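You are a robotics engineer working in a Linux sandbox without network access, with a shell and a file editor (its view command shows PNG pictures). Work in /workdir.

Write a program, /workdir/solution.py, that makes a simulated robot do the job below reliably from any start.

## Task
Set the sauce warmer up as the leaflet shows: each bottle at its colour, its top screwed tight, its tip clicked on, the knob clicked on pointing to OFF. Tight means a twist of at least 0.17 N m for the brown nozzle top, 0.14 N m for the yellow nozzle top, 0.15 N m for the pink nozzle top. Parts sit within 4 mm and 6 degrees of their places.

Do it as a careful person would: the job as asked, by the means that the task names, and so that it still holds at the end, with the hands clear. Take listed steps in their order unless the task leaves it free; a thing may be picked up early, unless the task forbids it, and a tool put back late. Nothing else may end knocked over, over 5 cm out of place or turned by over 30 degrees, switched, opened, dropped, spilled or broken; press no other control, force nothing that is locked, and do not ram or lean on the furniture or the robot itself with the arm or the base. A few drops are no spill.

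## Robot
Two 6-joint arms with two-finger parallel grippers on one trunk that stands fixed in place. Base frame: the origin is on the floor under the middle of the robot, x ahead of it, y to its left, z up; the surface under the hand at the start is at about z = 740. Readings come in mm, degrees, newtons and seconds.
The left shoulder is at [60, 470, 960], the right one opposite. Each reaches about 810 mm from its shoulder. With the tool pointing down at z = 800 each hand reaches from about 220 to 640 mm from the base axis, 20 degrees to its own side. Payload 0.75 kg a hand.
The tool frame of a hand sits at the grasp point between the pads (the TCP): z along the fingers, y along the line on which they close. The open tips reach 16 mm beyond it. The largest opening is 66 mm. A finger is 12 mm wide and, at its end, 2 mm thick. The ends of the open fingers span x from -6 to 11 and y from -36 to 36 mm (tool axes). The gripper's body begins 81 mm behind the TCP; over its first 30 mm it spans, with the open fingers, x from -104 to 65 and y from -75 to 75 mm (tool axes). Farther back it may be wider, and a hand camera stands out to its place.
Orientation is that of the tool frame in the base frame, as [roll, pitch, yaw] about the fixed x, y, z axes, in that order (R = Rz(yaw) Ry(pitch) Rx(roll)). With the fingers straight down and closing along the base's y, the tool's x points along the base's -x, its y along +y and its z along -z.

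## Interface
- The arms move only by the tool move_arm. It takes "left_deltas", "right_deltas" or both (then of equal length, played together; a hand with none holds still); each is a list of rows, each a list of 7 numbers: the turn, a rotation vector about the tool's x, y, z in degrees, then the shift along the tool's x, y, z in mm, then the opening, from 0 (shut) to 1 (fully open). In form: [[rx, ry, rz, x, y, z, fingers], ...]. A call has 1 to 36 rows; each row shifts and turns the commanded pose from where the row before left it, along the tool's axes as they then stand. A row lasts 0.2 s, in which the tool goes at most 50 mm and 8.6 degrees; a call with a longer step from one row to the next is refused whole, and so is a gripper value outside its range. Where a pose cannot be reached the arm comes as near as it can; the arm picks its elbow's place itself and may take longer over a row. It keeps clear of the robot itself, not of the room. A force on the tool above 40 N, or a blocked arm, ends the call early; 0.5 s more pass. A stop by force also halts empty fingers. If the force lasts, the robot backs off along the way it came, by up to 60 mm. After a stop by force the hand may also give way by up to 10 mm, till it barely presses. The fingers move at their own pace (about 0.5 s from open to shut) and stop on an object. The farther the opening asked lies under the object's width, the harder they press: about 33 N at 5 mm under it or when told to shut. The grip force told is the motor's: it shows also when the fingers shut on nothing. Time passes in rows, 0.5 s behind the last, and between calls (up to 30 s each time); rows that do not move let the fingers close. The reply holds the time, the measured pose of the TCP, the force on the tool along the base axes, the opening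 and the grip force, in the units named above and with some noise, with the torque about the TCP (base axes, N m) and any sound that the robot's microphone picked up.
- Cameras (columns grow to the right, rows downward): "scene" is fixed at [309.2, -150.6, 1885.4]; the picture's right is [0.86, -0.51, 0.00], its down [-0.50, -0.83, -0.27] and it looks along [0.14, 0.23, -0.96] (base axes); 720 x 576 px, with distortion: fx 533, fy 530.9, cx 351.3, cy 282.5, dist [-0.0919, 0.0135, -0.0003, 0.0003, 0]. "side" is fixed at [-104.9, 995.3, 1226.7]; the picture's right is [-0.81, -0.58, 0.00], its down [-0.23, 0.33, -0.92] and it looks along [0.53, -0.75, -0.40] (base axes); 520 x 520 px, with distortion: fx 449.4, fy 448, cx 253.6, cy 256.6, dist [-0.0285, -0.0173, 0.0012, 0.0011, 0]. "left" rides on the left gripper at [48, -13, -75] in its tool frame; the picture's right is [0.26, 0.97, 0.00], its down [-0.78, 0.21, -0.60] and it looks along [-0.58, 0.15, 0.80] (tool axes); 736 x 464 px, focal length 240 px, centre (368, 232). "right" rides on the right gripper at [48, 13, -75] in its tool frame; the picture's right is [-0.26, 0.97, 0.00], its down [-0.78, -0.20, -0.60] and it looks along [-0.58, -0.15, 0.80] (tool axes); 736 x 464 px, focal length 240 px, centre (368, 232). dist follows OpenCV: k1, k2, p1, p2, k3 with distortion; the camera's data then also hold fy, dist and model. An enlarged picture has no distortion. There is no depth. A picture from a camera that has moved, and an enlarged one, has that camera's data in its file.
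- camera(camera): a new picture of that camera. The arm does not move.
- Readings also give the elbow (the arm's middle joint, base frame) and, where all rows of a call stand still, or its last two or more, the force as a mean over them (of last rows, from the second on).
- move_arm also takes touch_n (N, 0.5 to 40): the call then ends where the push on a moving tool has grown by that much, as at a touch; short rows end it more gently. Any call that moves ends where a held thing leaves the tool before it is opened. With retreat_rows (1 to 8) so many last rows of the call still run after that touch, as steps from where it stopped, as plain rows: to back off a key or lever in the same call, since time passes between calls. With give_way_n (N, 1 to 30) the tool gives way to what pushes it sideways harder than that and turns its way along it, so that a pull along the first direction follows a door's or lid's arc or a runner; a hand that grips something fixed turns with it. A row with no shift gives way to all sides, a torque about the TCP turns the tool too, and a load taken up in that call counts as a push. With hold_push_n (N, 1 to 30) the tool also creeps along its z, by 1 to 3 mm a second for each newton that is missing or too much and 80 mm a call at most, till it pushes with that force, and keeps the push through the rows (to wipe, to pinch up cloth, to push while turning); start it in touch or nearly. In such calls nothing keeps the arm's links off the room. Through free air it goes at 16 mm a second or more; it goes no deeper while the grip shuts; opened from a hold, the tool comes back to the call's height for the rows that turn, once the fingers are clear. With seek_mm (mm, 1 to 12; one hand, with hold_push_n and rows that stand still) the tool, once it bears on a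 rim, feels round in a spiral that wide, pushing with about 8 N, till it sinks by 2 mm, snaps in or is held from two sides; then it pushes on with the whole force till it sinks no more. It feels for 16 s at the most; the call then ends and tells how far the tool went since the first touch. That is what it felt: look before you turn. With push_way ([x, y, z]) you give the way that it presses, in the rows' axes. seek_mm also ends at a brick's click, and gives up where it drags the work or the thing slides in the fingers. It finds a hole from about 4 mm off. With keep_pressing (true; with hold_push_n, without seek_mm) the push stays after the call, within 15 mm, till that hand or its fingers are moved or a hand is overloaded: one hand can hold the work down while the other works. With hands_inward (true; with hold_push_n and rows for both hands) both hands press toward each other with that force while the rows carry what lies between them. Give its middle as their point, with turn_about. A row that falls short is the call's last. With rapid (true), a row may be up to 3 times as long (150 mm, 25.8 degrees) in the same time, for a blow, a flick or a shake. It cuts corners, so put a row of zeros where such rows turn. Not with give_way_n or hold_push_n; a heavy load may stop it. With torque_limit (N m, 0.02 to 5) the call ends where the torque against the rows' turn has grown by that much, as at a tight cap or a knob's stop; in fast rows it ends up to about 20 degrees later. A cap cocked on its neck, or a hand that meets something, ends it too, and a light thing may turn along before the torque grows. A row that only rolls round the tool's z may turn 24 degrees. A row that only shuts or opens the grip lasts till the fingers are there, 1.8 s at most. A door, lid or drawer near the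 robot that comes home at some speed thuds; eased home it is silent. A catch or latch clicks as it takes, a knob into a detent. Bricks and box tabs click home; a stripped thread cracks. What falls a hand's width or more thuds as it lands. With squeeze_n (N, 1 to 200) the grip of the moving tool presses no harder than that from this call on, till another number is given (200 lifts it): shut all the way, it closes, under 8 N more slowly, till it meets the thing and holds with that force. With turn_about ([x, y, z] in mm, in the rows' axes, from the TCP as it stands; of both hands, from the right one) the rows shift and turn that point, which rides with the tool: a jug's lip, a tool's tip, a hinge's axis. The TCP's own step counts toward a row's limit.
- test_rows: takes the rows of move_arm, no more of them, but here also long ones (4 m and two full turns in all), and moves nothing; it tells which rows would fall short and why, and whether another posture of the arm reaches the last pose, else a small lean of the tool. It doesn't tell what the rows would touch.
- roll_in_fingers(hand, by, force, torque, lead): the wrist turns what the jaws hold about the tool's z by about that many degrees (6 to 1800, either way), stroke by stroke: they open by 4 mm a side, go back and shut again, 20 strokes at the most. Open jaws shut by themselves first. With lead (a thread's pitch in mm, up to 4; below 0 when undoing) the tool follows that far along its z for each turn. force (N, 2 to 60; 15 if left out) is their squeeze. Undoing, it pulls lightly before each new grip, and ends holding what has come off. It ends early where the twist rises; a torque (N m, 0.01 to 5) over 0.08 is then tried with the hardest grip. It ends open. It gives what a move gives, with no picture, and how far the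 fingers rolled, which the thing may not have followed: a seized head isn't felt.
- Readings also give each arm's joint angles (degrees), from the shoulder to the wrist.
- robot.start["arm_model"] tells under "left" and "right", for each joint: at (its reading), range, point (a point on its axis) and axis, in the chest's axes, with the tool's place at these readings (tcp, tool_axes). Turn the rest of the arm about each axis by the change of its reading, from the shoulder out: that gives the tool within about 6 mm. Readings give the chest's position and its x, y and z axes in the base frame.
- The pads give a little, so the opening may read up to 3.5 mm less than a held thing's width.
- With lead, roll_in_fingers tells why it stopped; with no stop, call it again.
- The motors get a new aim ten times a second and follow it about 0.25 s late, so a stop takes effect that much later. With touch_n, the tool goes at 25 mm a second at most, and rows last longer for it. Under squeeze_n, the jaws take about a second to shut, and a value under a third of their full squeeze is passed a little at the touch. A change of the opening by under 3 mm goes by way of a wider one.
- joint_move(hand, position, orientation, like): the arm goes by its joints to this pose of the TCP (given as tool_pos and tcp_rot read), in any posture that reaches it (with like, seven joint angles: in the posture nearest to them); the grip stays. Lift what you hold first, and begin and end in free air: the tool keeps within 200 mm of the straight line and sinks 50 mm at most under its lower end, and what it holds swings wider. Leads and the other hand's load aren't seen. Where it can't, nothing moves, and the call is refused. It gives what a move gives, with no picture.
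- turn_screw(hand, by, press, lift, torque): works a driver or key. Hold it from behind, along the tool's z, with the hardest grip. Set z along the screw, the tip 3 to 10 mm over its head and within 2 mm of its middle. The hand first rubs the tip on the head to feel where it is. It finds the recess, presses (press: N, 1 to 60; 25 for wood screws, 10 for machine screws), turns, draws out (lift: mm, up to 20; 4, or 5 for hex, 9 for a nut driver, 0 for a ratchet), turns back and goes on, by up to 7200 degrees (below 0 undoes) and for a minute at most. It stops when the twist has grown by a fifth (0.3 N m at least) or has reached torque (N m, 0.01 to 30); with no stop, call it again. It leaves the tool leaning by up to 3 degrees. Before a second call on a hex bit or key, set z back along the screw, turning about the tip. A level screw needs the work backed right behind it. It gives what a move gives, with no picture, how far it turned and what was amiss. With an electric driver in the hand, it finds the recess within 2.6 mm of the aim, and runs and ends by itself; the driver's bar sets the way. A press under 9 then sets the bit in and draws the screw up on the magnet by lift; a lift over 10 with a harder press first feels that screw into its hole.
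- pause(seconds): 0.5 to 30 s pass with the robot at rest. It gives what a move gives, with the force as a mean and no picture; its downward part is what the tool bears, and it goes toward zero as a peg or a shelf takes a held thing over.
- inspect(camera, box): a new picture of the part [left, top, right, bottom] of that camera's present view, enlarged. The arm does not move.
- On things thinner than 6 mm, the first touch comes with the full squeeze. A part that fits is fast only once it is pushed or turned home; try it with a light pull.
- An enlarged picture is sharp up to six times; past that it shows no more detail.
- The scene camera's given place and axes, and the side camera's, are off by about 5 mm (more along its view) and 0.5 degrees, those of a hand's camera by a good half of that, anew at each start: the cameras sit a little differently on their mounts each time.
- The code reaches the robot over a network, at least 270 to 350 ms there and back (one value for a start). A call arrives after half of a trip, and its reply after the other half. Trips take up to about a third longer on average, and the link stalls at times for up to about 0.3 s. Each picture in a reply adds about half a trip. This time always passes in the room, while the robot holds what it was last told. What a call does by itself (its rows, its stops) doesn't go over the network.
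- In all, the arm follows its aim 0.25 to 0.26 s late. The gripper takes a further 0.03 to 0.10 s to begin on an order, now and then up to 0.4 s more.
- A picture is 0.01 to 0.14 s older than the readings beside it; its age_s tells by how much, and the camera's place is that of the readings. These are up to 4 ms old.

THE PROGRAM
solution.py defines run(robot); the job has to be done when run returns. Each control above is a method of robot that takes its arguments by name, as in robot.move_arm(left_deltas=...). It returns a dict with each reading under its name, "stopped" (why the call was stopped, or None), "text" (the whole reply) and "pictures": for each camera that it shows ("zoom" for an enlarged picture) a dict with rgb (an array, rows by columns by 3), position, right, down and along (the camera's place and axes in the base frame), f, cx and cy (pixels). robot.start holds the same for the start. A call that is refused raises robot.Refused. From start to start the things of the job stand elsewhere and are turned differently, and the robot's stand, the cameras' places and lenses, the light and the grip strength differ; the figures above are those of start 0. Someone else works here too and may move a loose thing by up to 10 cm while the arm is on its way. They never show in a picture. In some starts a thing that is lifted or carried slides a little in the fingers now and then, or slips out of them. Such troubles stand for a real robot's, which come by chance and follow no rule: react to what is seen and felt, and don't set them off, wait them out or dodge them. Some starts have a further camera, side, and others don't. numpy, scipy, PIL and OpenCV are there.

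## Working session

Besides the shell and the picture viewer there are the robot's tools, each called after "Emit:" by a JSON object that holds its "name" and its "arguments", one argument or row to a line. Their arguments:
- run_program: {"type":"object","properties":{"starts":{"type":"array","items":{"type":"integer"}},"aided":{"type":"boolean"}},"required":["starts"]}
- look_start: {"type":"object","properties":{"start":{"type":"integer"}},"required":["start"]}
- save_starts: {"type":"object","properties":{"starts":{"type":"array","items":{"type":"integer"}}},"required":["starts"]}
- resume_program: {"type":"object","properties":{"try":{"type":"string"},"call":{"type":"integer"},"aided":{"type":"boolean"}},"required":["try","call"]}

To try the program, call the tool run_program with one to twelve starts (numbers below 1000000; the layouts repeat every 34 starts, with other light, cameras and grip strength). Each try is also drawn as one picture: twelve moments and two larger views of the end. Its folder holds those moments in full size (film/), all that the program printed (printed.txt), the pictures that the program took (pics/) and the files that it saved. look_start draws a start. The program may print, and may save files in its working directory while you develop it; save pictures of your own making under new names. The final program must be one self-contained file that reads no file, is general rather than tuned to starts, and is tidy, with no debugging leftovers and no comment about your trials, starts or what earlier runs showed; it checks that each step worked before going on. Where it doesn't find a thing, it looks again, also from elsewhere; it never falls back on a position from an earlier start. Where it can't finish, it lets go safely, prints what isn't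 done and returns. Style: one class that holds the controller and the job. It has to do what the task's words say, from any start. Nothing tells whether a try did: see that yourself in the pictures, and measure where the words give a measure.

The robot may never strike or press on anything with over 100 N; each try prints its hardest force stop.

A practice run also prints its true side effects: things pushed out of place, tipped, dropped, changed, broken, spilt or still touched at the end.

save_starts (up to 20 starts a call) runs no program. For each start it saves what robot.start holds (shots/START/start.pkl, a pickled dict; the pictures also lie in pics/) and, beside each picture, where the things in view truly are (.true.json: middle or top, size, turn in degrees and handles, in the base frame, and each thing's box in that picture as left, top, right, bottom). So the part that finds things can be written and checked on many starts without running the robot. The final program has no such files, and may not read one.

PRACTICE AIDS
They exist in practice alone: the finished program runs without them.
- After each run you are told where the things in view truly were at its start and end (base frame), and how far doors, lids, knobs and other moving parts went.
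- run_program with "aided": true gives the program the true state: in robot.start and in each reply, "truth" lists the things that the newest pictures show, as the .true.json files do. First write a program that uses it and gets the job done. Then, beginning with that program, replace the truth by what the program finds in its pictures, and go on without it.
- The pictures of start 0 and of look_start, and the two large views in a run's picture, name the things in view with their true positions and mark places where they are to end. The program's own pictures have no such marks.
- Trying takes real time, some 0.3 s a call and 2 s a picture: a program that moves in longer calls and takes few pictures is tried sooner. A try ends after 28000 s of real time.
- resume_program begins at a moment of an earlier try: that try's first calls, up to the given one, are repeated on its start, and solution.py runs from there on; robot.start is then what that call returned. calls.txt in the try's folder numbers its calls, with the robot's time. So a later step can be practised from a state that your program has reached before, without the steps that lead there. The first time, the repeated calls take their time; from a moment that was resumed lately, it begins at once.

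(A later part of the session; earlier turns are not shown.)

```bash
cd /workdir; cat src/g_hand.py
```

```text
from f_look import *  #DEV
class SauceWarmerJob(SauceWarmerJob):  #DEV

    # ------------------------------------------------------------------ measuring from close by
    def sight(self, hand, name, near, reach=4.0, lean=0.5, rise=1.5, around=None, view=None):
        """Fits a part near a pose, in a close view. Gives how well it fits, and where."""
        body = shape_of(name)
        if around is None:
            around = apply(near, body.corners + 2 * reach * np.sign(body.corners))
        view = view or self.look(hand, around)
        eye, blockers = self.eye(view), self.blockers(view, name)
        turn = reach / body.radius if body.period else 1e-3
        spread = np.diag([lean * DEG, lean * DEG, turn, reach, reach, rise])
        yaws = np.arange(4) * 45 * DEG if name == "knob" else [0]
        fit = max((fit_part(view, name, inv(eye) @ near @ pose(rotation=rot_z(yaw)), spread, blockers)
                   for yaw in yaws), key=lambda f: f.support)
        self.shown(view, name, fit, inv(eye) @ near, spread, blockers)  #DEV
        T = eye @ (pointing(view, fit.pose) if name == "knob" else fit.pose)
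        self.trace("measure", name, fit.support, fit.share, T, (T - near)[:3, 3], "OTHER COLOUR" * int(other_colour(view, name, fit.pose)))  #DEV
        return fit.support * (fit.share > 0.08 and not other_colour(view, name, fit.pose)), T

    def measure(self, hand, name, *spread, around=None):
        """The pose of a part near where it is thought to be, or None if it isn't there."""
        support, T = self.sight(hand, name, self.where[name], *spread, around=around)
        return T if support > 0.42 else None

    def measure_held(self, hand):
        """Finds anew how the part lies in the fingers, where it can only slide and swivel. Tells
        whether it was seen there."""
        name, grip = self.held[hand]
        body = shape_of(name)
        view = self.look(hand, apply(self.tool(hand) @ grip, body.corners + 8 * np.sign(body.corners)))
        moves = np.array([step_to(grip, nudged(np.eye(4), step, PADS) @ grip, body.middle) * 1e3
                          for step in np.eye(6) / 1e3]).T
        fit, bar = None, -1.0
        for slide, across, swivel in ((1.5, 0.5, 0), (7, 1.5, 0), (7, 0.5, 18), (7, 0.5, -18)):
            spread = moves * np.r_[np.radians([1.5, slide, 3 if name == "knob" else 0.5]), slide, across, slide]
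            near = nudged(inv(self.mount(hand)), np.eye(6)[1] * swivel * DEG, PADS) @ grip
            other = fit_part(view, name, near, spread, self.own_fingers(view))
            if other.support > bar:
                fit, bar = other, other.support + (0.12 if fit is None else 0.05)
            if fit.support > (0.72 if slide < 7 else 0.55):
                break
        self.shown(view, name + " held", fit, inv(self.mount(hand)) @ grip, spread, self.own_fingers(view))  #DEV
        change = inv(grip) @ self.mount(hand) @ fit.pose  #DEV
        self.trace("held", name, fit.support, fit.share, apply(self.mount(hand) @ fit.pose @ inv(grip), PADS) - PADS, grip[:3, :3] @ rotvec(change[:3, :3]) / DEG, self.opening(hand))  #DEV
        if fit.support > 0.4:
            self.held[hand] = (name, self.mount(hand) @ fit.pose)
        return fit.support > 0.4

    def check_held(self, hand):
        if not self.measure_held(hand):
            raise RuntimeError(f"the {self.held[hand][0]} isn't seen in the {hand} hand")

    def spot(self, name, views, area, last, least):
        """Notes where the views show a part, if they do so with more than the least score."""
        self.keep(name, views, area, last)  #DEV
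        score, T = self.search(name, views, area)
        if name != "housing" and (last is not None or T is not None):
            other, fallen = self.search_fallen(name, views, area, T if last is None else last)
            if other > score + 0.03 and (T is None or np.abs(fallen - T)[:3, 3].max() > 6 or fallen[2, 2] < 0.9):
                score, T = other, fallen
        if score > least:
            self.where[name] = T
            self.fallen.pop(name, None)
            self.examine(name)
        return score > least

    def examine(self, name):
        """Tells from close views, taken from three sides, which way up a small part lies."""
        body, found = shape_of(name), self.where[name]
        if body.bound > SMALL:
            return
        middle = apply(found, body.middle)
        heights = relief({other: T for other, T in self.where.items() if other != name})
        guesses = np.array([pose(middle) @ resting(body, rot_z(yaw * DEG) @ rot_y(tilt * DEG))
                            for tilt in LYING[kind_of(name)] for yaw in range(0, 360 if tilt % 180 else 1, 30)])
        guesses[:, 2, 3] += buried(cv2.erode(heights, np.ones((11, 11))), body, guesses)
        hand, guesses, sights = nearest_hand(middle), [found, *guesses], []
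        self.jaws[hand] = FULL_OPENING
        for swing in (-70, 0, 70):
            self.travel(hand, self.vantage(hand, middle, 80, swing * DEG, short=70))
            view = self.look(hand, middle + grid(*[(-body.bound - 8, body.bound + 8)] * 3))
            sights.append([self.sight(hand, name, T, 2.5, 1 if abs(T[2, 2]) > 0.995 else 6, 2.0, view=view)
                           for T in guesses])
        best = max(zip(*sights), key=lambda fits: sum(support for support, _ in fits))
        support, T = max(best, key=lambda pair: pair[0])
        self.trace("examined", name, found, np.array([[f[0] for f in fits] for fits in sights]).mean(0), support, T, T[:3, 2])  #DEV
        self.true(name, cam=hand)  #DEV
        if support > SURE:
            self.where[name] = T if T[2, 2] < 0.97 else pose(T[:3, 3], rot_z(yaw_of(T)))

    def find(self, name, hand=None):
        """Looks for a part again: round its last place, then everywhere."""
        last = self.fallen.get(name, self.where.get(name))
        if last is not None:
            middle = np.r_[apply(last, shape_of(name).middle)[:2], TABLE]
            hand = hand or nearest_hand(middle)
            self.jaws[hand], views = FULL_OPENING, []
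            for swing in (-70, 0, 70):
                lowest = 1020 if name in self.fallen or shape_of(name).bound > SMALL else 900
                self.travel(hand, self.vantage(hand, middle, 190, swing * DEG, lowest, 50))
                views.append(self.look(hand))
            if self.spot(name, views, area_round(middle), last, 0.36):
                return
        for shift in ((0, 0, 0), (-45, 0, -25)):
            views = self.tour("right", shift) + self.tour("left", shift)
            self.travel("left", PARK["left"])
            if self.spot(name, views + [self.look("scene")], TABLE_AREA, last, 0.27):
                return
        raise RuntimeError(f"the {name} is nowhere to be seen")

    # ------------------------------------------------------------------ choosing grips
    def stance_cost(self, hand, T, opening, ignore, where=None, depth=0.0):
        """How awkward a pose of the tool is, which may lie at some depth in a seat: over CRAMPED
        where it has hardly room, infinite where it has none or is out of reach."""
        q, above = self.reach(hand, T, 20), self.reach(hand, shifted(T, max(depth + 6, 18) * UP), 12)
        if q is None or above is None:
            return np.inf
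        balls = self.arm_balls(hand, q, opening)
        thick = balls[balls[:, 3] > 9]
        gap = min(self.clearance(balls, ignore, where), np.min(thick[:, 2] - thick[:, 3]) - TABLE)
        if gap < -1.5 or np.min(balls[:, 2] - balls[:, 3]) < TABLE - 1.5:
            return np.inf
        bends = (np.array([q[2], above[2]]) - UPPER_BEND) / DEG
        stretch = max(0, 42 - bends[0]) / 12 + bool(depth) * max(0, 34 - bends[1]) / 3
        return ((12 / gap if gap > 2 else CRAMPED + 12 - 3 * gap) + stretch + 15 * abs(T[2, 1])
                + (q[5] / 2) ** 2 + (q[3] / 1.5) ** 2)

    def stances(self, name, T, where=None, depth=0.0):
        """For a part at a pose: a function that gives what each spin of a hand's grip costs."""
        @functools.cache
        def costs(hand, number):
            grip = GRIPS[kind_of(name)][number]
            return np.array([self.stance_cost(hand, T @ P, grip.opening, gripped_with(name), where, depth)
                             for P in grip.poses])
        costs.pose = T
        return costs

    def seat(self, name, where=None):
        """Where a part belongs, upright under the mouth of what holds it."""
        _, at, depth = SEATS[kind_of(name)]
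        holder = (where or self.where)[holder_of(name)]
        hole = HOLE_PITCH * self.holes[colour_of(name)] if kind_of(name) == "bottle" else 0
        return pose(apply(holder, np.add(at, (hole, 0, depth))) - depth * UP, rot_z(yaw_of(holder)))

    def outlook(self, name):
        """The poses of all things when it is this part's turn, and of those still loose as well."""
        where = dict(self.where)
        if self.home is not None:
            where["aside housing"], where["housing"] = where["housing"], self.home
        for other in PARTS[:PARTS.index(name)]:
            if other not in self.fitted:
                if other in where:
                    where["loose " + other] = where[other]
                where[other] = self.seat(other, where)
        return where

    def seat_stances(self, name, where=None):
        return self.stances(name, self.seat(name, where), where, SEATS[kind_of(name)][2])

    def effort(self, name, where=None):
        """How hard it is to take a part from where it stands."""
        stances = self.stances(name, self.where[name], where)
        return self.plan(name, stances, stances).cost

    @staticmethod
    def plan(name, start, goal, hands=HANDS):
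        """The best hand and grip to take a part from one pose to another (both given by stances)."""
        period = shape_of(name).period
        best = SimpleNamespace(cost=np.inf, final=False)
        for (number, grip), hand in itertools.product(enumerate(GRIPS[kind_of(name)]), hands):
            if grip.cost + start(hand, number).min() >= best.cost:
                continue
            costs = grip.cost + np.add.outer(start(hand, number), goal(hand, number))
            if period:
                costs[np.abs(wrap(np.subtract.outer(grip.spins, grip.spins), period)) > 0.01] = np.inf
            i, j = np.unravel_index(costs.argmin(), costs.shape)
            if costs[i, j] < best.cost:
                best = SimpleNamespace(cost=costs[i, j], hand=hand, grip=grip, take=grip.poses[i],
                                       goal=goal.pose @ grip.poses[j] @ inv(grip.poses[i]), final=False)
        return best

    def free_spots(self, name, hands, yaws, count, avoid=None):
        """Poses on the table, at up to `count` places handy for these hands, with room for a part
        turned by one of the yaws and for the hand round it."""
        body, (low, high), where = shape_of(name), self.table, self.outlook(name)
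        stretch = round(np.subtract(*body.corners[:, :2].max(0)))
        radius = body.radius - stretch
        balls = np.c_[[-stretch, stretch, 0, 0, 0], np.zeros(5), [10, 10, 10, 50, 110], [radius + 10] * 3 + [40, 60]]

        @functools.cache
        def room(x, y, yaw):
            middles = apply(pose([x, y, TABLE], rot_z(yaw)), balls[:, :3])
            inside = np.all((low + radius - 1 < middles[:, :2]) & (middles[:, :2] < high - radius))
            return self.clearance(np.c_[middles, balls[:, 3]], (name,), where) if inside else 0

        spots = grid(np.arange(low[0] + radius, 680, 20), np.arange(-400, 660, 20))
        far = np.max([np.abs(np.linalg.norm(spots - SHOULDER[hand][:2], axis=1) - 400) for hand in hands], axis=0)
        spots, far = spots[far < 260], far[far < 260]
        rooms = np.array([[room(*spot, yaw if stretch else 0) for yaw in yaws] for spot in spots])
        costs = np.where(rooms.max(1) > 4, np.maximum(far, 125) - 2 * np.minimum(rooms.max(1), 35), np.inf)
        if avoid is not None:
            costs[np.linalg.norm(spots - avoid[:2], axis=1) < 200] = np.inf
        found = []
        for _ in range(count):
            best = costs.argmin()
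            if costs[best] < np.inf:
                found += [pose([*spots[best], TABLE], rot_z(yaw)) for yaw in yaws[rooms[best] > 4]]
                costs[np.linalg.norm(spots - spots[best], axis=1) < 50] = np.inf
        return found

    def plan_relay(self, name, start, goal, avoid=None):
        """The best way to a free spot from which the part can go on to its goal."""
        yaws = np.arange(0, shape_of(name).period or 0.1, 30 * DEG)
        best = SimpleNamespace(cost=np.inf, final=False)
        takers, givers = ([hand for hand in HANDS if self.plan(name, end, end, [hand]).cost < np.inf]
                          for end in (start, goal))
        for first, second in itertools.product(takers, givers):
            for spot in self.free_spots(name, (first, second), yaws, 3, avoid):
                between = self.stances(name, spot, self.outlook(name))
                plan = self.plan(name, start, between, [first])
                if plan.cost < best.cost:
                    plan.cost += self.plan(name, between, goal, [second]).cost
                    best = min(best, plan, key=lambda p: p.cost)
        return best

    def plan_tumble(self, name, start):
        """For a small part that lies so that no hand can stand it up at once: the best way to lay
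        it down more nearly upright, or at least pointing at a shoulder."""
        body, best = shape_of(name), SimpleNamespace(cost=np.inf, final=False)
        roll = rot_z(math.atan2(start.pose[2, 1], -start.pose[2, 0]))
        for hand, tilt in itertools.product(HANDS, (ASLANT[kind_of(name)],) + LYING[kind_of(name)][1:]):
            lying = resting(body, rot_y(tilt * DEG) @ roll)
            for spot in self.free_spots(name, [hand], np.arange(8) * 45 * DEG, 1):
                plan = self.plan(name, start, self.stances(name, spot @ lying), [hand])
                plan.cost += tilt + 15 * spot[:3, 0] @ unit(spot[:3, 3] - SHOULDER[hand]) * (tilt > 45)
                best = min(best, plan, key=lambda p: p.cost)
        return best

    # ------------------------------------------------------------------ taking and setting down
    def hover(self, hand, name, T):
        """The tool's pose T, lifted clear of a part."""
        return self.raised(hand, T, apply(self.where[name], shape_of(name).corners)[:, 2].max() + 48)

    def grasp(self, name, plan):
        """Grips a part as planned. Gives False, with empty fingers, if it stands elsewhere."""
        hand, body = plan.hand, shape_of(name)
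        self.jaws[hand] = FULL_OPENING
        self.travel(hand, self.hover(hand, name, self.where[name] @ plan.take))
        before = self.where[name]
        support, seen = self.sight(hand, name, before)
        doubtful = body.bound < SMALL and name in self.loose() and name not in dict(self.missed)
        if support < (0.62 if doubtful else 0.42):
            self.missed.append((name, before[:3, 3]))
            self.find(name, hand)
            return False
        self.where[name] = pose(seen[:3, 3], before[:3, :3] @ rot_z(yaw_of(inv(before) @ seen)))
        T = self.where[name] @ plan.take
        if (abs(yaw_of(inv(before) @ seen)) > 20 * DEG
                or self.stance_cost(hand, T, plan.grip.opening, gripped_with(name)) > plan.cost + 20):
            return False
        self.jaws[hand] = plan.grip.opening
        above = shifted(T, self.where[name][:3, 2] * (25, 25, 0)) if name == "pan" else T
        above = self.raised(hand, above, max(T[2, 3] + 18, seen[2, 3] + min(body.height, 26) + 10))
        self.glide(hand, above)
        self.settle(hand, above, 2.0, 5.0)
        self.glide(hand, T, 6, learn=0.5)
        self.settle(hand, T, 1.3, 2.0, 3)
        self.set_jaws(hand, 0)
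        self.trace("shut", self.opening(hand), self.reading[hand + "_gripper_force"], (self.tool(hand) - T)[:3, 3])  #DEV
        self.held[hand] = (name, pose((inv(self.tool(hand)) @ T)[:3, 3] * (1, 0, 1)) @ inv(plan.take))
        del self.where[name]
        if abs(self.opening(hand) + 1 - plan.grip.width) > 4:
            self.let_go(hand, plan.grip.opening)
            return False
        return True

    def pick(self, name, plan):
        if not self.grasp(name, plan):
            return False
        T = self.tool(plan.hand)
        self.glide(plan.hand, self.raised(plan.hand, T, T[2, 3] + 20), 6)
        if self.measure_held(plan.hand):
            return True
        self.glide(plan.hand, T, 4)
        self.let_go(plan.hand, plan.grip.opening)
        self.find(name, plan.hand)
        return False

    def release(self, hand, opening):
        """Ends any push and opens the fingers as they sink a little, lest the part cling to one."""
        self.relax(hand)
        T = self.tool(hand)
        self.glide(hand, shifted(T, -4 * UP), rest=0)
        self.jaws[hand] = min(opening, FULL_OPENING)
        self.glide(hand, shifted(T, -6 * UP), 3)

    def clings(self, hand, name, grip, width):
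        """Whether a part that was let go of hangs on one of the open fingers."""
        if shape_of(name).radius > 40 or self.sight(hand, name, self.where[name])[0] > SURE:
            return False
        hanging = [self.tool(hand) @ pose([0, side * (self.opening(hand) - width) / 2, 0]) @ grip
                   for side in (-1, 1)]
        return any(self.sight(hand, name, T, 4, 3, 3)[0] > SURE for T in hanging)

    def withdraw(self, hand, name, T, width):
        """Lifts the open fingers off a part that they held at T; wipes it off them if it comes along."""
        for _ in range(4):
            self.glide(hand, self.raised(hand, T, T[2, 3] + 18), 6)
            if not self.clings(hand, name, inv(T) @ self.where[name], width):
                break
            self.trace("CLINGS", name)  #DEV
            self.glide(hand, shifted(T, -7 * UP), 4)
        self.glide(hand, self.hover(hand, name, T))
        self.jaws[hand] = FULL_OPENING

    def let_go(self, hand, opening):
        name, grip = self.held.pop(hand)
        T, width = self.tool(hand), self.opening(hand)
        self.where[name] = T @ grip
        self.release(hand, opening)
        self.withdraw(hand, name, T, width)

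    def set_down(self, hand, spot, opening):
        """Puts the held part on the table."""
        name = self.held[hand][0]
        self.travel(hand, shifted(spot, 22 * UP) @ inv(self.held[hand][1]), 30)
        self.measure_held(hand)
        T = spot @ inv(self.held[hand][1])
        self.glide(hand, shifted(T, 8 * UP), 5)
        self.settle(hand, shifted(T, 8 * UP), 3, 4)
        self.glide(hand, shifted(T, -3 * UP), 3)
        self.trace("set down", (self.tool(hand) - T)[:3, 3])  #DEV
        self.let_go(hand, opening)
        self.missed = [miss for miss in self.missed if miss[0] != name]
        rest = spot if spot[2, 2] < 0.7 else pose(TABLE * UP, rot_z(yaw_of(spot)))
        self.where[name] = pose([*self.where[name][:2, 3], rest[2, 3]], rest[:3, :3])

    def put_aside(self, hand):
        """Puts the held part on the free spot that its present grip suits best, upright if it can."""
        name, grip = self.held[hand]
        opening = min(self.opening(hand) + 20, FULL_OPENING)
        spots = self.free_spots(name, [hand], np.arange(24) * 15 * DEG, 5)
        hanging = shifted(resting(shape_of(name), tool_down(0) @ grip[:3, :3]), 3 * UP)
        spots += [spot @ hanging for spot in spots]
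        costs = [self.stance_cost(hand, spot @ inv(grip), opening, (name,)) + 100 * (spot[2, 3] != TABLE)
                 for spot in spots]
        if min(costs, default=np.inf) == np.inf:
            raise RuntimeError(f"there is no room to put the {name} down")
        self.set_down(hand, spots[np.argmin(costs)], opening)

    # ------------------------------------------------------------------ getting at the parts
    def loose(self):
        return [name for name in PARTS if name in self.where and name not in self.fitted]

    def standing(self):
        """The poses of the things that aren't loose parts."""
        return {name: T for name, T in self.where.items() if name not in self.loose()}

    def move_aside(self, name, avoid=None):
        """Takes a loose part to a free spot, well away from the point `avoid`."""
        for _ in range(4):
            start = self.stances(name, self.where[name])
            plan = self.plan_relay(name, start, self.seat_stances(name, self.outlook(name)), avoid)
            self.trace("aside", name, plan.cost, *([plan.hand, plan.take, plan.goal] if plan.cost < np.inf else []))  #DEV
            if plan.cost > CRAMPED:
                break
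            if self.pick(name, plan):
                self.set_down(plan.hand, plan.goal, plan.grip.opening)
                return True
        return False

    def make_room(self, name):
        """Moves aside the loose parts that keep the hands from this one, the nearest first."""
        for _ in range(4):
            free = self.stances(name, self.where[name], self.standing())
            plan = self.plan(name, free, free)
            if self.effort(name) <= plan.cost + 8:
                return
            q = inverse(plan.hand, self.where[name] @ plan.take)
            balls = self.arm_balls(plan.hand, q, plan.grip.opening)
            gaps = sorted((self.clearance(balls, where={other: self.where[other]}), other)
                          for other in self.loose() if other != name)
            if not any(self.move_aside(other, self.where[name][:3, 3]) for gap, other in gaps if gap < 40):
                return

    def plan_slide(self, trapped):
        """The nearest pose of the warmer that lets a hand at these parts, and what is in its way."""
        best = (np.inf, None, [])
        for shift in sorted(grid(np.arange(-60, 31, 15), np.arange(-120, 31, 10), (0,)), key=np.linalg.norm):
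            T = self.where["housing"] @ pose(shift)
            in_way = [name for name in self.loose() if shape_of(name).radius < 30 and distance(
                SHAPES["housing"], apply(inv(T) @ self.where[name], shape_of(name).edges[:, :3])).min() < 8]
            cost = np.linalg.norm(shift) + 50 * len(in_way)
            skin = np.c_[apply(T, level(rectangle(312, 132, (30, 14)), 8)), np.zeros(88)]
            if (cost < best[0] and skin[:, 0].min() > self.table[0][0] - TABLE_MARGIN
                    and self.clearance(skin, ["housing"] + in_way) > 7
                    and all(self.effort(name, {**self.standing(), "housing": T}) < 8.5 for name in trapped)):
                cost += sum(50 * (self.effort(name, {**self.where, "housing": T}) > 12) for name in trapped)
                best = min(best, (cost, T, in_way), key=lambda option: option[0])
        return best[1:]

    def drag(self, hand, T, lift):
        """Draws the held housing until the tool is at T. The joints give, so the aim goes as far
        beyond T as the tool falls short; pushing outward bears down, which more lift makes up for."""
        aim, beyond = self.tool(hand), T
        lift += 4.5 + 5 * unit((T - aim)[:2, 3]) @ unit(T[:2, 3] - SHOULDER[hand][:2])
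        for stage in range(5):
            path = self.straight(hand, aim, beyond, int(np.linalg.norm((beyond - aim)[:3, 3]) / 3) + 1)
            path = [q for q in path if q is not None]
            push = -lift * np.minimum(stage + np.arange(len(path)) / 6, 1)
            if not path or self.follow(hand, path, push=push, since=inverse(hand, aim)):
                return
            miss = (T - self.tool(hand))[:3, 3] * (1, 1, 0)
            self.rep(f"slid {miss}", hand)  #DEV
            if np.linalg.norm(miss) < 4:
                return
            aim, beyond = beyond, shifted(beyond, miss)

    def slide_warmer(self, goal):
        """Slides the empty housing over the table by its wall; tells whether it got to the goal."""
        corners = SHAPES["housing"].corners
        for lift in (0, -3, 3, -5, 0):
            self.trace("slide", self.where["housing"], goal)  #DEV
            if np.abs(apply(self.where["housing"], corners) - apply(goal, corners)).max() < 15:
                return True
            plan = self.plan("housing", *(self.stances("housing", T) for T in (self.where["housing"], goal)))
            if plan.cost < np.inf and self.grasp("housing", plan):
                self.drag(plan.hand, goal @ plan.take, lift)
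                self.let_go(plan.hand, plan.grip.opening)
                self.find_warmer()
        return False

    def trapped(self):
        """The parts that the empty warmer keeps the hands from."""
        return [name for name in self.loose() if not self.fitted and self.where[name][2, 2] > 0.99
                and self.effort(name, self.standing()) > 12 > self.effort(name, {name: None})]

    def clear_ahead(self):
        """Moves aside the parts that the filled warmer would put out of reach. For those that even
        the empty one does, it is slid aside and back."""
        for _ in range(3):
            goal, in_way = self.plan_slide(self.trapped()) if self.trapped() else (None, [])
            if goal is not None:
                for name in in_way:
                    self.move_aside(name, apply(goal, (60, 0, 0)))
                self.home = self.where["housing"] if self.home is None else self.home
                if not self.slide_warmer(goal):
                    raise RuntimeError("the warmer doesn't slide aside")
            for name in self.loose():
                where = {other: T for other, T in self.outlook(name).items()
                         if not other.startswith("loose") and other not in PARTS[PARTS.index(name):]}
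                later = self.effort(name, where)
                if later > 9 and self.effort(name, self.standing()) < later - 3:
                    self.make_room(name)
                    self.move_aside(name)
            if not self.trapped():
                break
        if self.home is not None and not self.slide_warmer(self.home):
            print("Not done: the warmer isn't quite back where it stood.")
        self.home = None

    def fetch(self, name):
        """Takes a part in a grip that serves to fit it, by way of a free spot where that helps."""
        relayed = False
        for _ in range(8):
            if name not in self.where:
                self.find(name)
            self.make_room(name)
            start, goal = self.stances(name, self.where[name]), self.seat_stances(name)
            plan = self.plan(name, start, goal)
            plan.final = True
            if plan.cost > (30 if relayed else 4.5):
                plan = min(plan, self.plan_relay(name, start, goal), key=lambda p: p.cost - 2 * p.final)
            if plan.cost > 30 and kind_of(name) in ASLANT and self.where[name][2, 2] < 0.7:
                tumble = self.plan_tumble(name, start)
                plan = tumble if tumble.cost < (90 if plan.cost < np.inf else np.inf) else plan
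            self.trace("plan", name, plan.cost, *([plan.hand, plan.final, plan.take, plan.goal] if plan.cost < np.inf else []))  #DEV
            if plan.cost == np.inf:
                self.fallen[name] = self.where.pop(name)
                raise RuntimeError(f"no hand can get at the {name} or its place")
            if self.pick(name, plan):
                if plan.final:
                    return plan
                self.set_down(plan.hand, plan.goal, plan.grip.opening)
                relayed = True
        raise RuntimeError(f"the {name} could not be picked up")
```

```bash
cd /workdir; cat src/h_job.py
```

```text
from g_hand import *  #DEV
class SauceWarmerJob(SauceWarmerJob):  #DEV

    # ------------------------------------------------------------------ putting a part in its place
    def find_warmer(self):
        """Measures the housing with a free hand; what is fitted in it has moved along with it."""
        hand = nearest_hand(self.where["housing"][:3, 3])
        for swing, least in ((-40, 0.6), (30, 0.56), (-10, 0.5), (-40, 0.3)):
            before = self.where["housing"]
            self.jaws[hand] = FULL_OPENING
            self.travel(hand, self.vantage(hand, apply(before, WELL), 170, swing * DEG))
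            support, seen = self.sight(hand, "housing", before, 3.0, 0.4, 1.2)
            if support > least:
                self.where["housing"] = seen
            else:
                self.find("housing", hand)
            if np.abs(apply(self.where["housing"], SHAFT) - apply(before, SHAFT)).max() > 3:
                for name in self.fitted:
                    self.where[name] = self.where["housing"] @ inv(before) @ self.where[name]
            if support > least:
                return hand
        raise RuntimeError("the warmer can't be made out")

    def warmer_has_moved(self):
        """Whether the scene camera shows the housing elsewhere, for when a load hides it from the hand."""
        view, here = self.look("scene"), self.where["housing"]
        shifts = grid(*[np.arange(-108, 109, 4)] * 2, np.arange(-15, 16, 1.5) * DEG)
        poses = inv(self.eye(view)) @ upright(shifts + np.r_[here[:2, 3], yaw_of(here)])
        seen = visible_edges(view, SHAPES["housing"], inv(self.eye(view)) @ here, [])
        scores = []
        for some in np.array_split(poses, 16):
            match, pixels = edge_match(*layer(view, 1, None), some, seen.points, seen.tangents)
            shown = sample(view.free, pixels)
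            scores += list(np.sum(match * shown, axis=1) / (shown.sum(1) + 40))
        near = np.linalg.norm(shifts * (1, 1, 150), axis=1) < 10
        self.trace("moved?", max(scores), np.max(scores, where=near, initial=0), np.max(scores, where=~near, initial=0), shifts[np.argmax(scores)])  #DEV
        return max(scores) > np.max(scores, where=near, initial=0) + 0.05

    def look_at_seat(self, hand, name):
        """Measures again what the held part goes into, as far as the hand's camera sees it."""
        holder, depth = holder_of(name), SEATS[kind_of(name)][2]
        around = apply(self.seat(name), grid((-70, 70), (-70, 70), (depth,))) if name == "knob" else None
        if name in ("pan", "plate"):
            seen = None if self.warmer_has_moved() else self.where[holder]
        else:
            seen = self.measure(hand, holder, 2.5, 0.4, 1.0, around=around)
        if seen is not None:
            self.where[holder] = seen
        elif not self.retrying:
            raise RuntimeError(f"the {holder} isn't where it was")

    def lower(self, hand, q, shifts, **options):
        """Shifts the held part from where joint angles q put it: down by the shoulder alone and
        sideways by the light joints, so that the others' friction doesn't lead it astray."""
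        T, axes, points = forward(hand, q, True)
        J = np.cross(axes, (T @ self.held[hand][1])[:3, 3] - points).T
        turns = np.c_[np.linalg.pinv(J * [1, 1, 0, 1, 1, 0])[:, :2], np.eye(6)[1] / J[2, 1]]
        return self.follow(hand, q + np.array(shifts) @ turns.T, **options)

    def foot_height(self, hand):
        """The height of the highest point of the held part's foot."""
        return apply(self.carried(hand), shape_of(self.held[hand][0]).corners * (1, 1, 0))[:, 2].max()

    def tip_in(self, hand, mouth, end):
        """Sets the pan, which has hardly any play, into the well with a corner of its near (1) or far
        (-1) end first, draws it against the two walls there and levels it. Tells whether it is in."""
        def tool_at(step):
            return nudged(mouth, step * (-y * DEG, x * DEG, 0, x, y, 1), corner) @ inv(self.held[hand][1])

        x, y, _ = np.sign(apply(inv(mouth), SHOULDER[hand])) * (end, 1, 0)
        corner, width = SHAPES["pan"].corners.max(0) * (x, y, 0), self.opening(hand)
        self.glide(hand, tool_at(CORNER_FIRST[0]), 5, learn=0.5)
        self.settle(hand, tool_at(CORNER_FIRST[0]), 1.5, 2.0)
        for steps in (CORNER_FIRST[1:3], CORNER_FIRST[3:]):
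            for step in steps:
                self.glide(hand, tool_at(step), 2.5)
                self.rep(f"tip in {apply(inv(mouth) @ self.carried(hand), corner) - corner}", hand)  #DEV
            self.measure_held(hand)
            mouth = mouth @ pose((apply(inv(mouth) @ self.carried(hand), corner) - corner) * (1, 0, 0))
        pried_open = self.opening(hand) > width + 1
        return not pried_open and self.foot_height(hand) < mouth[2, 3] - 4

    def circle_in(self, hand, mouth):
        """Sets the held part on a mouth and circles on the rim until it sinks. Tells whether it did."""
        above = shifted(mouth, 4 * UP) @ inv(self.held[hand][1])
        inside = mouth[2, 3] - (5.5 if kind_of(self.held[hand][0]) == "bottle" else 3.8)
        self.glide(hand, above, 5, learn=0.5)
        self.settle(hand, above, 0.7, 2.5)
        q, start = self.joints(hand), self.foot_height(hand)
        self.ways[hand][:] = 0
        self.heard = ""
        stopped = self.lower(hand, q, np.outer(np.arange(1, 6) / 5, (mouth[2, 3] - 7 - start) * UP))
        for circles in (*SPIRAL, None):
            self.measure_held(hand)
            self.rep(f"sunk {mouth[2, 3] - self.foot_height(hand):.1f} off {(self.carried(hand) - self.seat(self.held[hand][0]))[:2, 3]}", hand)  #DEV
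            if self.foot_height(hand) < inside or "snap" in self.heard:
                return True
            if stopped or circles is None:
                return False
            stopped = self.lower(hand, q, circles + (self.foot_height(hand) - 6 - start) * UP, rest=0)

    def press_home(self, hand, name, goal):
        """Takes a part that has entered its seat all the way down; tells whether it got there."""
        placed = self.carried(hand)
        q, left = self.joints(hand), placed[2, 3] - goal[2, 3]
        if kind_of(name) in ("tip", "knob"):
            for push in (3, 8, 13, 18):
                if "snap" in self.heard or self.lower(hand, q, [-left * UP] * 2, push=(push - 2.5, push)):
                    break
                self.rep(f"click {push} {(self.carried(hand) - goal)[:3, 3]}", hand)  #DEV
            return "snap" in self.heard
        if left > 10:
            T = pose([*placed[:2, 3], goal[2, 3] - 4], goal[:3, :3])
            self.glide(hand, T @ inv(self.held[hand][1]), 5)
        else:
            self.lower(hand, q, [-left * UP], push=4)
        self.rep(f"home {(self.carried(hand) - goal)[:3, 3]}", hand)  #DEV
        return self.carried(hand)[2, 3] < goal[2, 3] + 8

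    def has_caught(self, hand, name):
        """Whether a top, lifted a little, brings its bottle along: then it had entered after all."""
        bottle = holder_of(name)
        hanging = pose(self.carried(hand)[:3, 3] - SEATS["top"][1])
        return self.sight(hand, bottle, hanging, 2.5)[0] > self.sight(hand, bottle, self.where[bottle], 2.5)[0]

    def insert(self, hand, name, spin):
        """Lowers the held part into its seat, turned by `spin`, and presses it home."""
        kind = kind_of(name)
        for trial in range(2 if name == "pan" else len(TRIALS)):
            self.check_held(hand)
            self.look_at_seat(hand, name)
            goal = self.seat(name) @ spin
            mouth = shifted(goal, SEATS[kind][2] * UP)
            if name == "pan":
                entered = self.tip_in(hand, mouth, (-1) ** trial)
                self.trace("tipped", entered, mouth[2, 3] - self.foot_height(hand))  #DEV
            else:
                entered = self.circle_in(hand, shifted(mouth, TRIALS[trial]))
            if entered and self.press_home(hand, name, goal):
                return
            self.relax(hand)
            self.glide(hand, shifted(self.tool(hand), 20 * UP), 4)
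            if kind == "top" and self.has_caught(hand, name):
                self.glide(hand, goal @ inv(self.held[hand][1]), 3)
                return
            T = mouth @ inv(self.held[hand][1])
            self.glide(hand, self.raised(hand, T, T[2, 3] + 4 + LOOK_GAP[kind]))
        raise RuntimeError(f"the {name} doesn't go in")

    def sits(self, hand, name, goal, swings=(None, -50, 40)):
        """Looks, from several sides if need be, whether a part sits at its goal; notes where it is."""
        body = shape_of(name)
        top, proud = body.height * UP, min(0.56 * SEATS[kind_of(name)][2], 8)
        self.where[name] = goal
        self.set_jaws(hand, FULL_OPENING)
        for swing in swings:
            if swing is not None:
                self.travel(hand, self.vantage(hand, apply(goal, top), 60, swing * DEG))
            support, seen = self.sight(hand, name, goal, 2.5, 1.5, 2.0)
            if support > SURE:
                off = apply(seen, body.corners) - apply(goal, body.corners)
                self.trace("seated", name, off.mean(0), off[:, 2].max(), yaw_of(inv(goal) @ seen) / DEG)  #DEV
                if (np.linalg.norm(off.mean(0)[:2]) < 7 and off[:, 2].max() < proud
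                        and abs(yaw_of(inv(goal) @ seen)) < 5 * DEG):
                    shift = np.clip(apply(seen, top) - apply(goal, top), (-7, -7, -1), (7, 7, 1))
                    self.where[name] = pose(goal[:3, 3] + shift, rot_z(yaw_of(seen)))
                    return True
        return False

    def lose_bottle(self, stack):
        """Notes that a bottle is gone from its hole, with what was fitted on it."""
        self.fallen[stack[0]] = self.where[stack[0]]
        for name in stack:
            self.fitted.remove(name)
            self.turned.pop(name, None)
            del self.where[name]
        raise RuntimeError(f"the {stack[0]} isn't in its hole")

    def sight_stack(self, hand, stack, name, height):
        """For a bottle in the warmer, or its top at some height over the bottle's foot: the pose
        that it should have by the housing, and the one that it has."""
        self.jaws[hand] = FULL_OPENING
        crown = apply(self.seat(stack[0]), height + shape_of(name).height * UP)
        self.travel(hand, self.vantage(hand, crown, 70))
        ideal = {"housing": self.measure(hand, "housing", 2.5, 0.4, 1.0)}
        for part in ("pan", "plate"):
            ideal[part] = self.where[part] if ideal["housing"] is None else self.seat(part, ideal)
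        upright, support, seen = self.seat(stack[0], ideal), 0.0, None
        for lean in LEANS:
            if support < 0.65:
                near = nudged(upright, np.r_[lean, 0, 0, 0], 80 * UP) @ pose(height)
                support, seen = max((support, seen), self.sight(hand, name, near, 5, 2, 2),
                                    key=lambda pair: pair[0])
        if support < SURE and not self.sits(hand, stack[0], upright):
            self.lose_bottle(stack)
        return shifted(upright, height), shifted(upright, height) if support < SURE else seen

    def stand_up(self, hand, colour, within=LEANING):
        """Where a bottle has stuck aslant in its hole, or was pushed aside along with the plate,
        lifts it a little and sets it right. Tells whether it had to."""
        def note(T):
            self.where.update({part: T @ pose(heights[part] - heights[name]) for part in stack})

        stack = [name for name in PARTS if name in self.fitted and colour_of(name) == colour]
        heights = {part: (self.where[part] - self.where[stack[0]])[2, 3] * UP for part in stack}
        name, aim = stack[:2][-1], 3.5 * UP
        for trial in range(4):
            goal, seen = self.sight_stack(hand, stack, name, heights[name])
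            off = apply(seen - goal, shape_of(name).height * UP) * (1, 1, 0)
            self.trace("lean", name, trial, off, apply(seen - goal, 16 * UP))  #DEV
            self.centred(name)  #DEV
            if np.linalg.norm(off) < within or trial == 3:
                note(shifted(goal, np.clip(off, -LEANING, LEANING)))
                return trial > 0
            aim = aim - 0.7 * np.clip(off, -3, 3) * (trial > 0)
            note(seen if np.linalg.norm(off) > LEANING else shifted(goal, off))
            plan = self.plan(name, self.stances(name, self.where[name]), self.stances(name, goal, {name: goal}))
            self.trace("right it", plan.cost, *([plan.hand, plan.take] if plan.cost < np.inf else []))  #DEV
            if plan.cost < np.inf and self.grasp(name, plan):
                T = shifted(goal, aim) @ inv(self.held[plan.hand][1])
                self.glide(plan.hand, T, 3, learn=0.5)
                self.settle(plan.hand, T, 0.8, 1.5, 3)
                self.rep(f"righted {(self.tool(plan.hand) - T)[:3, 3]}", plan.hand)  #DEV
                self.centred(name)  #DEV
                self.let_go(plan.hand, plan.grip.opening)
            note(goal)

    def check_seated(self, hand, name, **options):
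        """Where a part doesn't sit right, notes how it lies so that it is fitted anew. A top that
        lies on its neck may stay, since screwing draws it straight."""
        for _ in range(3):
            goal = self.seat(name)
            if self.sits(hand, name, goal, **options):
                return
            if colour_of(name) not in COLOURS or not self.stand_up(hand, colour_of(name)):
                break
        self.where[name] = shifted(goal, min(SEATS[kind_of(name)][2], 12) / 2 * UP)
        support, seen = self.sight(hand, name, self.where[name], 6, 5, 5)
        if support > SURE and name in self.turned:
            self.where[name] = goal
            return
        self.fitted.remove(name)
        self.turned.pop(name, None)
        self.where[name] = seen
        if support < SURE:
            self.fallen[name] = self.where.pop(name)
        raise RuntimeError(f"the {name} doesn't sit in its place")

    def stays(self, name, T):
        """Whether a bottle or top at this pose is so near its place that it mustn't be lifted off."""
        off = apply(T, shape_of(name).middle) - apply(self.seat(name), shape_of(name).middle)
        return kind_of(name) in ("bottle", "top") and np.linalg.norm(off) < 13

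    def place(self, name):
        """Fetches a part and puts it in its place."""
        kind, hand = kind_of(name), nearest_hand(self.seat(name)[:3, 3])
        if name not in self.where:
            self.find(name)
        if not self.stays(name, self.where[name]):
            plan = self.fetch(name)
            hand, T = plan.hand, plan.goal @ inv(self.held[plan.hand][1])
            self.travel(hand, self.raised(hand, T, T[2, 3] + SEATS[kind][2] + LOOK_GAP[kind]), 30)
            self.insert(hand, name, inv(self.seat(name)) @ plan.goal)
        self.fitted.append(name)
        if kind == "top":
            self.turned[name] = 0.0
        if hand in self.held:
            self.let_go(hand, self.opening(hand) + 15)
        self.check_seated(hand, name)

    # ------------------------------------------------------------------ screwing
    def plan_stroke(self, name, angles, hands=HANDS):
        """A clockwise stroke on a top, through as many of the angles and with as little tilt as may
        be: its hand and that hand's poses in the top's frame."""
        best = SimpleNamespace(worth=0)
        for grip, hand in itertools.product(GRIPS["top"], hands):
            out = self.where[name][:3, 3] - SHOULDER[hand]
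            headings = math.atan2(out[1], out[0]) - yaw_of(self.where[name]) - angles
            poses = [pose(rotation=rot_z(heading)) @ grip.poses[0] @ pose(PADS * (1, 0, 0))
                     for heading in headings]
            clear = [self.stance_cost(hand, self.where[name] @ P, grip.opening, gripped_with(name))
                     < CRAMPED and self.reach(hand, self.where[name] @ P, 25) is not None for P in poses]
            for good, run in itertools.groupby(zip(clear, poses), lambda pair: pair[0]):
                run = [P for _, P in run]
                worth = good * (len(run) - 3) / (1 + 2 * grip.cost)
                if worth > best.worth:
                    best = SimpleNamespace(worth=worth, hand=hand, poses=run, step=angles[1] - angles[0],
                                           short=angles is SHORT_STROKE, slip=0.15 + grip.cost / 15)
        if not best.worth:
            raise RuntimeError(f"no hand can turn the {name}")
        return best

    def turn(self, name, stroke, twist, push, aside=0.0):
        """One stroke on a top, pressing on it, until a twist is met. Tells why it stopped."""
        def sunk(rows):
            shares = np.minimum((self.turned[name] + stroke.step * np.array([0, rows])) / THREAD_TURN, 1)
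            return shifted(self.where[name], THREAD_DEPTH * (shares[0] - shares[1]) * UP)

        hand, poses = stroke.hand, stroke.poses
        self.glide(hand, self.where[name] @ poses[0], 9, learn=0.5)
        self.settle(hand, self.where[name] @ poses[0], 1.3, 1.5, 3)
        self.set_jaws(hand, 0)
        if abs(self.opening(hand) + 1 - GRIPS["top"][0].width) > 3:
            raise RuntimeError(f"the fingers missed the {name}")
        path = np.array([inverse(hand, sunk(k) @ P) for k, P in enumerate(poses)])
        path = self.joints(hand) + (path - path[0]) * ([1, 0, 0, 1, 0, 1] if stroke.short else 1)
        self.ways[hand][1:3] = 1
        stopped = self.follow(hand, path[[0] * 8], rest=0, aside=aside,
                              push=push * np.linspace(0.1, 1, 8) ** 0.7)
        self.rep("pressed", hand)  #DEV
        stopped = stopped or self.follow(hand, path[1:], rest=0, aside=aside, push=push, since=path[0],
                                         torque_limit=twist)
        reached = int(np.argmin(np.abs(path[:, 5] - self.joints(hand)[5])))
        self.where[name] = sunk(reached)
        self.turned[name] += reached * stroke.step
        self.rep(f"turned {self.turned[name] / DEG:.0f} push {push:.0f} {(self.tool(hand) - self.where[name] @ poses[reached])[:3, 3]}", hand)  #DEV
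        self.release(hand, STROKE_OPENING)
        lifted = shifted(self.where[name], 2 * UP)
        self.follow(hand, [inverse(hand, lifted @ P) for P in poses[reached::-1]])
        self.thread(name)  #DEV
        return stopped or ""

    def screw(self, name):
        """Runs a top down its thread in long strokes. Then tightens it in short ones, pressing its
        bottle down and against the side of its hole so that it doesn't turn along, until more than
        the twist asked for has been met three times."""
        long = self.plan_stroke(name, LONG_STROKE)
        hand, tight = long.hand, TIGHT[colour_of(name)]
        short = self.plan_stroke(name, SHORT_STROKE, [hand])
        self.trace("stroke", hand, len(long.poses), len(short.poses), long.poses[0], short.poses[0])  #DEV
        self.thread(name)  #DEV
        self.jaws[hand] = FULL_OPENING
        self.travel(hand, self.hover(hand, name, self.where[name] @ short.poses[0]))
        self.sits(hand, name, self.where[name], [None])
        self.jaws[hand] = STROKE_OPENING
        self.travel(hand, self.hover(hand, name, self.where[name] @ long.poses[0]))
        for _ in range(20):
            if self.turned[name] < THREAD_TURN * (1 + long.slip):
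                self.turn(name, long, tight + 0.08, 5.0)
        push, met = 11.0, 0
        for attempt in range(16):
            if attempt in (4, 6, 8, 10) and not met:
                self.turn(name, long, tight + 0.08, 8.0)
            twist = tight + np.interp(attempt, (4, 10), (0.08, 0.03))
            stopped = self.turn(name, short, twist, push, -0.73 * (-1) ** attempt)
            met += "torque" in stopped
            push += 0 if "torque" in stopped else -1.5 if stopped else 0.5
            if met == 3:
                break
        self.withdraw(hand, name, self.where[name] @ short.poses[0], GRIPS["top"][0].width)
        if met < 3 or not self.sits(hand, name, shifted(self.seat(name), -THREAD_DEPTH * UP)):
            self.turned[name] = 0.75 * THREAD_TURN
            self.where[name] = shifted(self.seat(name), -0.75 * THREAD_DEPTH * UP)
            raise RuntimeError(f"the {name} doesn't get tight")
        del self.turned[name]

    # ------------------------------------------------------------------ the job
    def undone(self):
        return [name for name in PARTS if name not in self.fitted or name in self.turned]

    def next_part(self):
        """The next part in the leaflet's order; of those in one step, one that is easy to take."""
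        step = [name for name in self.undone() if kind_of(name) == kind_of(self.undone()[0])]
        return next(itertools.chain(self.turned, (name for name in step if name in self.where
                                                  and self.effort(name) < 9), step))

    def assemble(self):
        """Does what is left of the job, and looks over the parts that were clicked on."""
        if not self.holes:
            self.survey()
            self.save("survey")  #DEV
        for name in list(self.fallen):
            self.find(name)
        hand = self.find_warmer()
        for colour in COLOURS:
            if self.retrying and f"{colour} bottle" in self.fitted:
                self.stand_up(hand, colour)
        while self.undone():
            if len(self.fitted) in (0, 2):
                self.clear_ahead()
            name = self.next_part()
            if name not in self.fitted:
                self.place(name)
                self.save(name)  #DEV
            if name in self.turned:
                self.screw(name)
                self.save("tight " + name)  #DEV
            self.retrying = False
        for colour in COLOURS:
            self.stand_up(hand, colour, OFF_CENTRE)
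            self.check_seated(hand, f"{colour} tip")
        self.check_seated(hand, "knob", swings=(0, -50, 40))

    def free_hands(self):
        """Ends any push, lifts the hands clear and puts down what they still hold."""
        for hand in HANDS:
            if np.linalg.norm((self.tool(hand) - PARK[hand])[:3, 3]) < 60:
                continue
            self.relax(hand)
            if hand in self.held and not self.measure_held(hand) and self.opening(hand) < 1:
                self.lose(hand)
            name, grip = self.held.get(hand, (None, None))
            T = self.tool(hand)
            if name is None:
                self.set_jaws(hand, self.opening(hand) + 14)
                self.glide(hand, self.raised(hand, T, T[2, 3] + 50), 8)
            elif name in self.fitted + ["housing"] or self.stays(name, T @ grip):
                self.let_go(hand, self.opening(hand) + 18)
            else:
                self.put_aside(hand)

    def work(self):
        """Does the job, beginning again after a mishap until one step has failed several times."""
        mishaps = []
        while mishaps.count(self.undone()) < 6 and len(mishaps) < 20:
            try:
                if self.retrying:
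                    self.free_hands()
                self.assemble()
                break
            except Exception as mishap:
                print(f"Trouble: {mishap}.")
                self.failed()  #DEV
                mishaps.append(self.undone())
                self.retrying, self.missed = True, []
        for _ in range(3):
            try:
                self.free_hands()
                for hand in HANDS:
                    self.travel(hand, PARK[hand])
                break
            except Exception as mishap:
                print(f"Trouble: {mishap}.")
        for name in self.undone():
            print(f"Not done: the {name} isn't {'tight' if name in self.turned else 'fitted'}.")


def run(robot):
    SauceWarmerJob(robot).work()
```

```bash
cd /workdir; ls runs/060_start500 | head; sed -n '590,605p;688,705p' runs/060_start500/calls.txt | cut -c1-170; cat runs/060_start500/printed.txt | head -30; cat tools/dev.py | head -60
```

```text
calls.txt
film
film.png
pics
printed.txt
solution.py
590 1271.5 s move_arm
591 1275.7 s move_arm
592 1276.1 s inspect
593 1280.3 s move_arm
594 1280.7 s camera
595 1284.5 s move_arm
596 1284.8 s camera
597 1288.6 s move_arm
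598 1289.0 s camera
599 1300.5 s move_arm
600 1300.9 s inspect
601 1303.0 s move_arm
602 1304.5 s move_arm
603 1306.0 s move_arm
604 1307.5 s move_arm
605 1309.5 s move_arm
688 1459.6 s move_arm
689 1460.7 s joint_move
690 1461.7 s move_arm
691 1463.3 s move_arm
692 1465.6 s move_arm
693 1466.0 s inspect
694 1468.2 s move_arm
695 1469.9 s move_arm
696 1470.2 s inspect
697 1475.6 s move_arm
698 1480.9 s move_arm
699 1481.3 s inspect
700 1483.7 s move_arm
701 1485.1 s move_arm
702 1487.0 s move_arm
703 1488.4 s move_arm
704 1490.1 s move_arm
705 1492.1 s move_arm
Trouble: the right arm was stopped in row 1 (right hand): the force on the tool passed its limit at 40 N (the readings are from after the stop); the commanded pose is now the measured one.
Trouble: the brown tip could not be picked up.
Trouble: the brown tip could not be picked up.
Trouble: the right arm was stopped in row 6 (right hand): the force on the tool passed its limit at 40 N (the readings are from after the stop); the commanded pose is now the measured one.
Trouble: there is no room to put the brown tip down.
Trouble: there is no room to put the brown tip down.
Trouble: there is no room to put the brown tip down.
Trouble: there is no room to put the brown tip down.
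Trouble: there is no room to put the brown tip down.
Trouble: there is no room to put the brown tip down.
Not done: the brown tip isn't fitted.
Not done: the knob isn't fitted.
import sys,pickle,time,atexit
sys.path.insert(0,'/workdir/src')
from a_kin import *
class Log:
    def __init__(s,robot):
        s.r=robot;s.start=robot.start;s.Refused=robot.Refused;s.f=open('log.pkl','wb');s.n=0;s.put('start',{},robot.start)
    def put(s,n,k,r):
        r=dict(r)
        if r.get('pictures'): r['pictures']={c:{a:(b if a!='rgb' else cv2.imencode('.png',b)[1]) for a,b in p.items()} for c,p in r['pictures'].items()}
        pickle.dump((n,k,r),s.f);s.f.flush()
    def note(s,**k): pickle.dump(('note',k,{}),s.f);s.f.flush()
    def __getattr__(s,n):
        def f(**k):
            s.n+=1
            r=getattr(s.r,n)(**k);s.put(n,k,r);return r
        return f
def load(d,pics=True):
    f=open(d+'/log.pkl','rb');L=[]
    while 1:
        try: n,k,r=pickle.load(f)
        except Exception: break
        if pics:
            for p in (r.get('pictures') or {}).values(): p['rgb']=cv2.imdecode(p['rgb'],1)
        L.append((n,k,r))
    return L
def read(r,h): return pose(r[h+'_tool_pos'],Rotation.from_euler('xyz',r[h+'_tcp_rot'],degrees=True).as_matrix())
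class Simple:
    def __init__(s,robot):
        s.r=Log(robot);s.last=robot.start;s.cmd={h:read(robot.start,h) for h in HANDS};s.g={h:1 for h in HANDS}
    def go(s,h,T,**k):
        a=inverse(h,s.cmd[h]);b=inverse(h,T)
        n=1
        while 1:
            P=[s.cmd[h]]+[forward(h,a+(b-a)*i/n) for i in range(1,n+1)]
            D=[inv(P[i])@P[i+1] for i in range(n)]
            rows=np.array([[*np.degrees(rotvec(d[:3,:3])),*d[:3,3],s.g[h]] for d in D])
            if np.linalg.norm(rows[:,:3],axis=1).max()<8.3 and np.linalg.norm(rows[:,3:6],axis=1).max()<40: break
            n+=1
        rows=rows.tolist()+[[0]*6+[s.g[h]]]*2
        for i in range(0,len(rows),36):
            s.last=s.r.move_arm(**{h+'_deltas':rows[i:i+36]},**k)
            if s.last['stopped']: print('STOP',s.last['stopped'])
        s.cmd[h]=T;s.r.note(hand=h,cmd=T)
        return s.last
```

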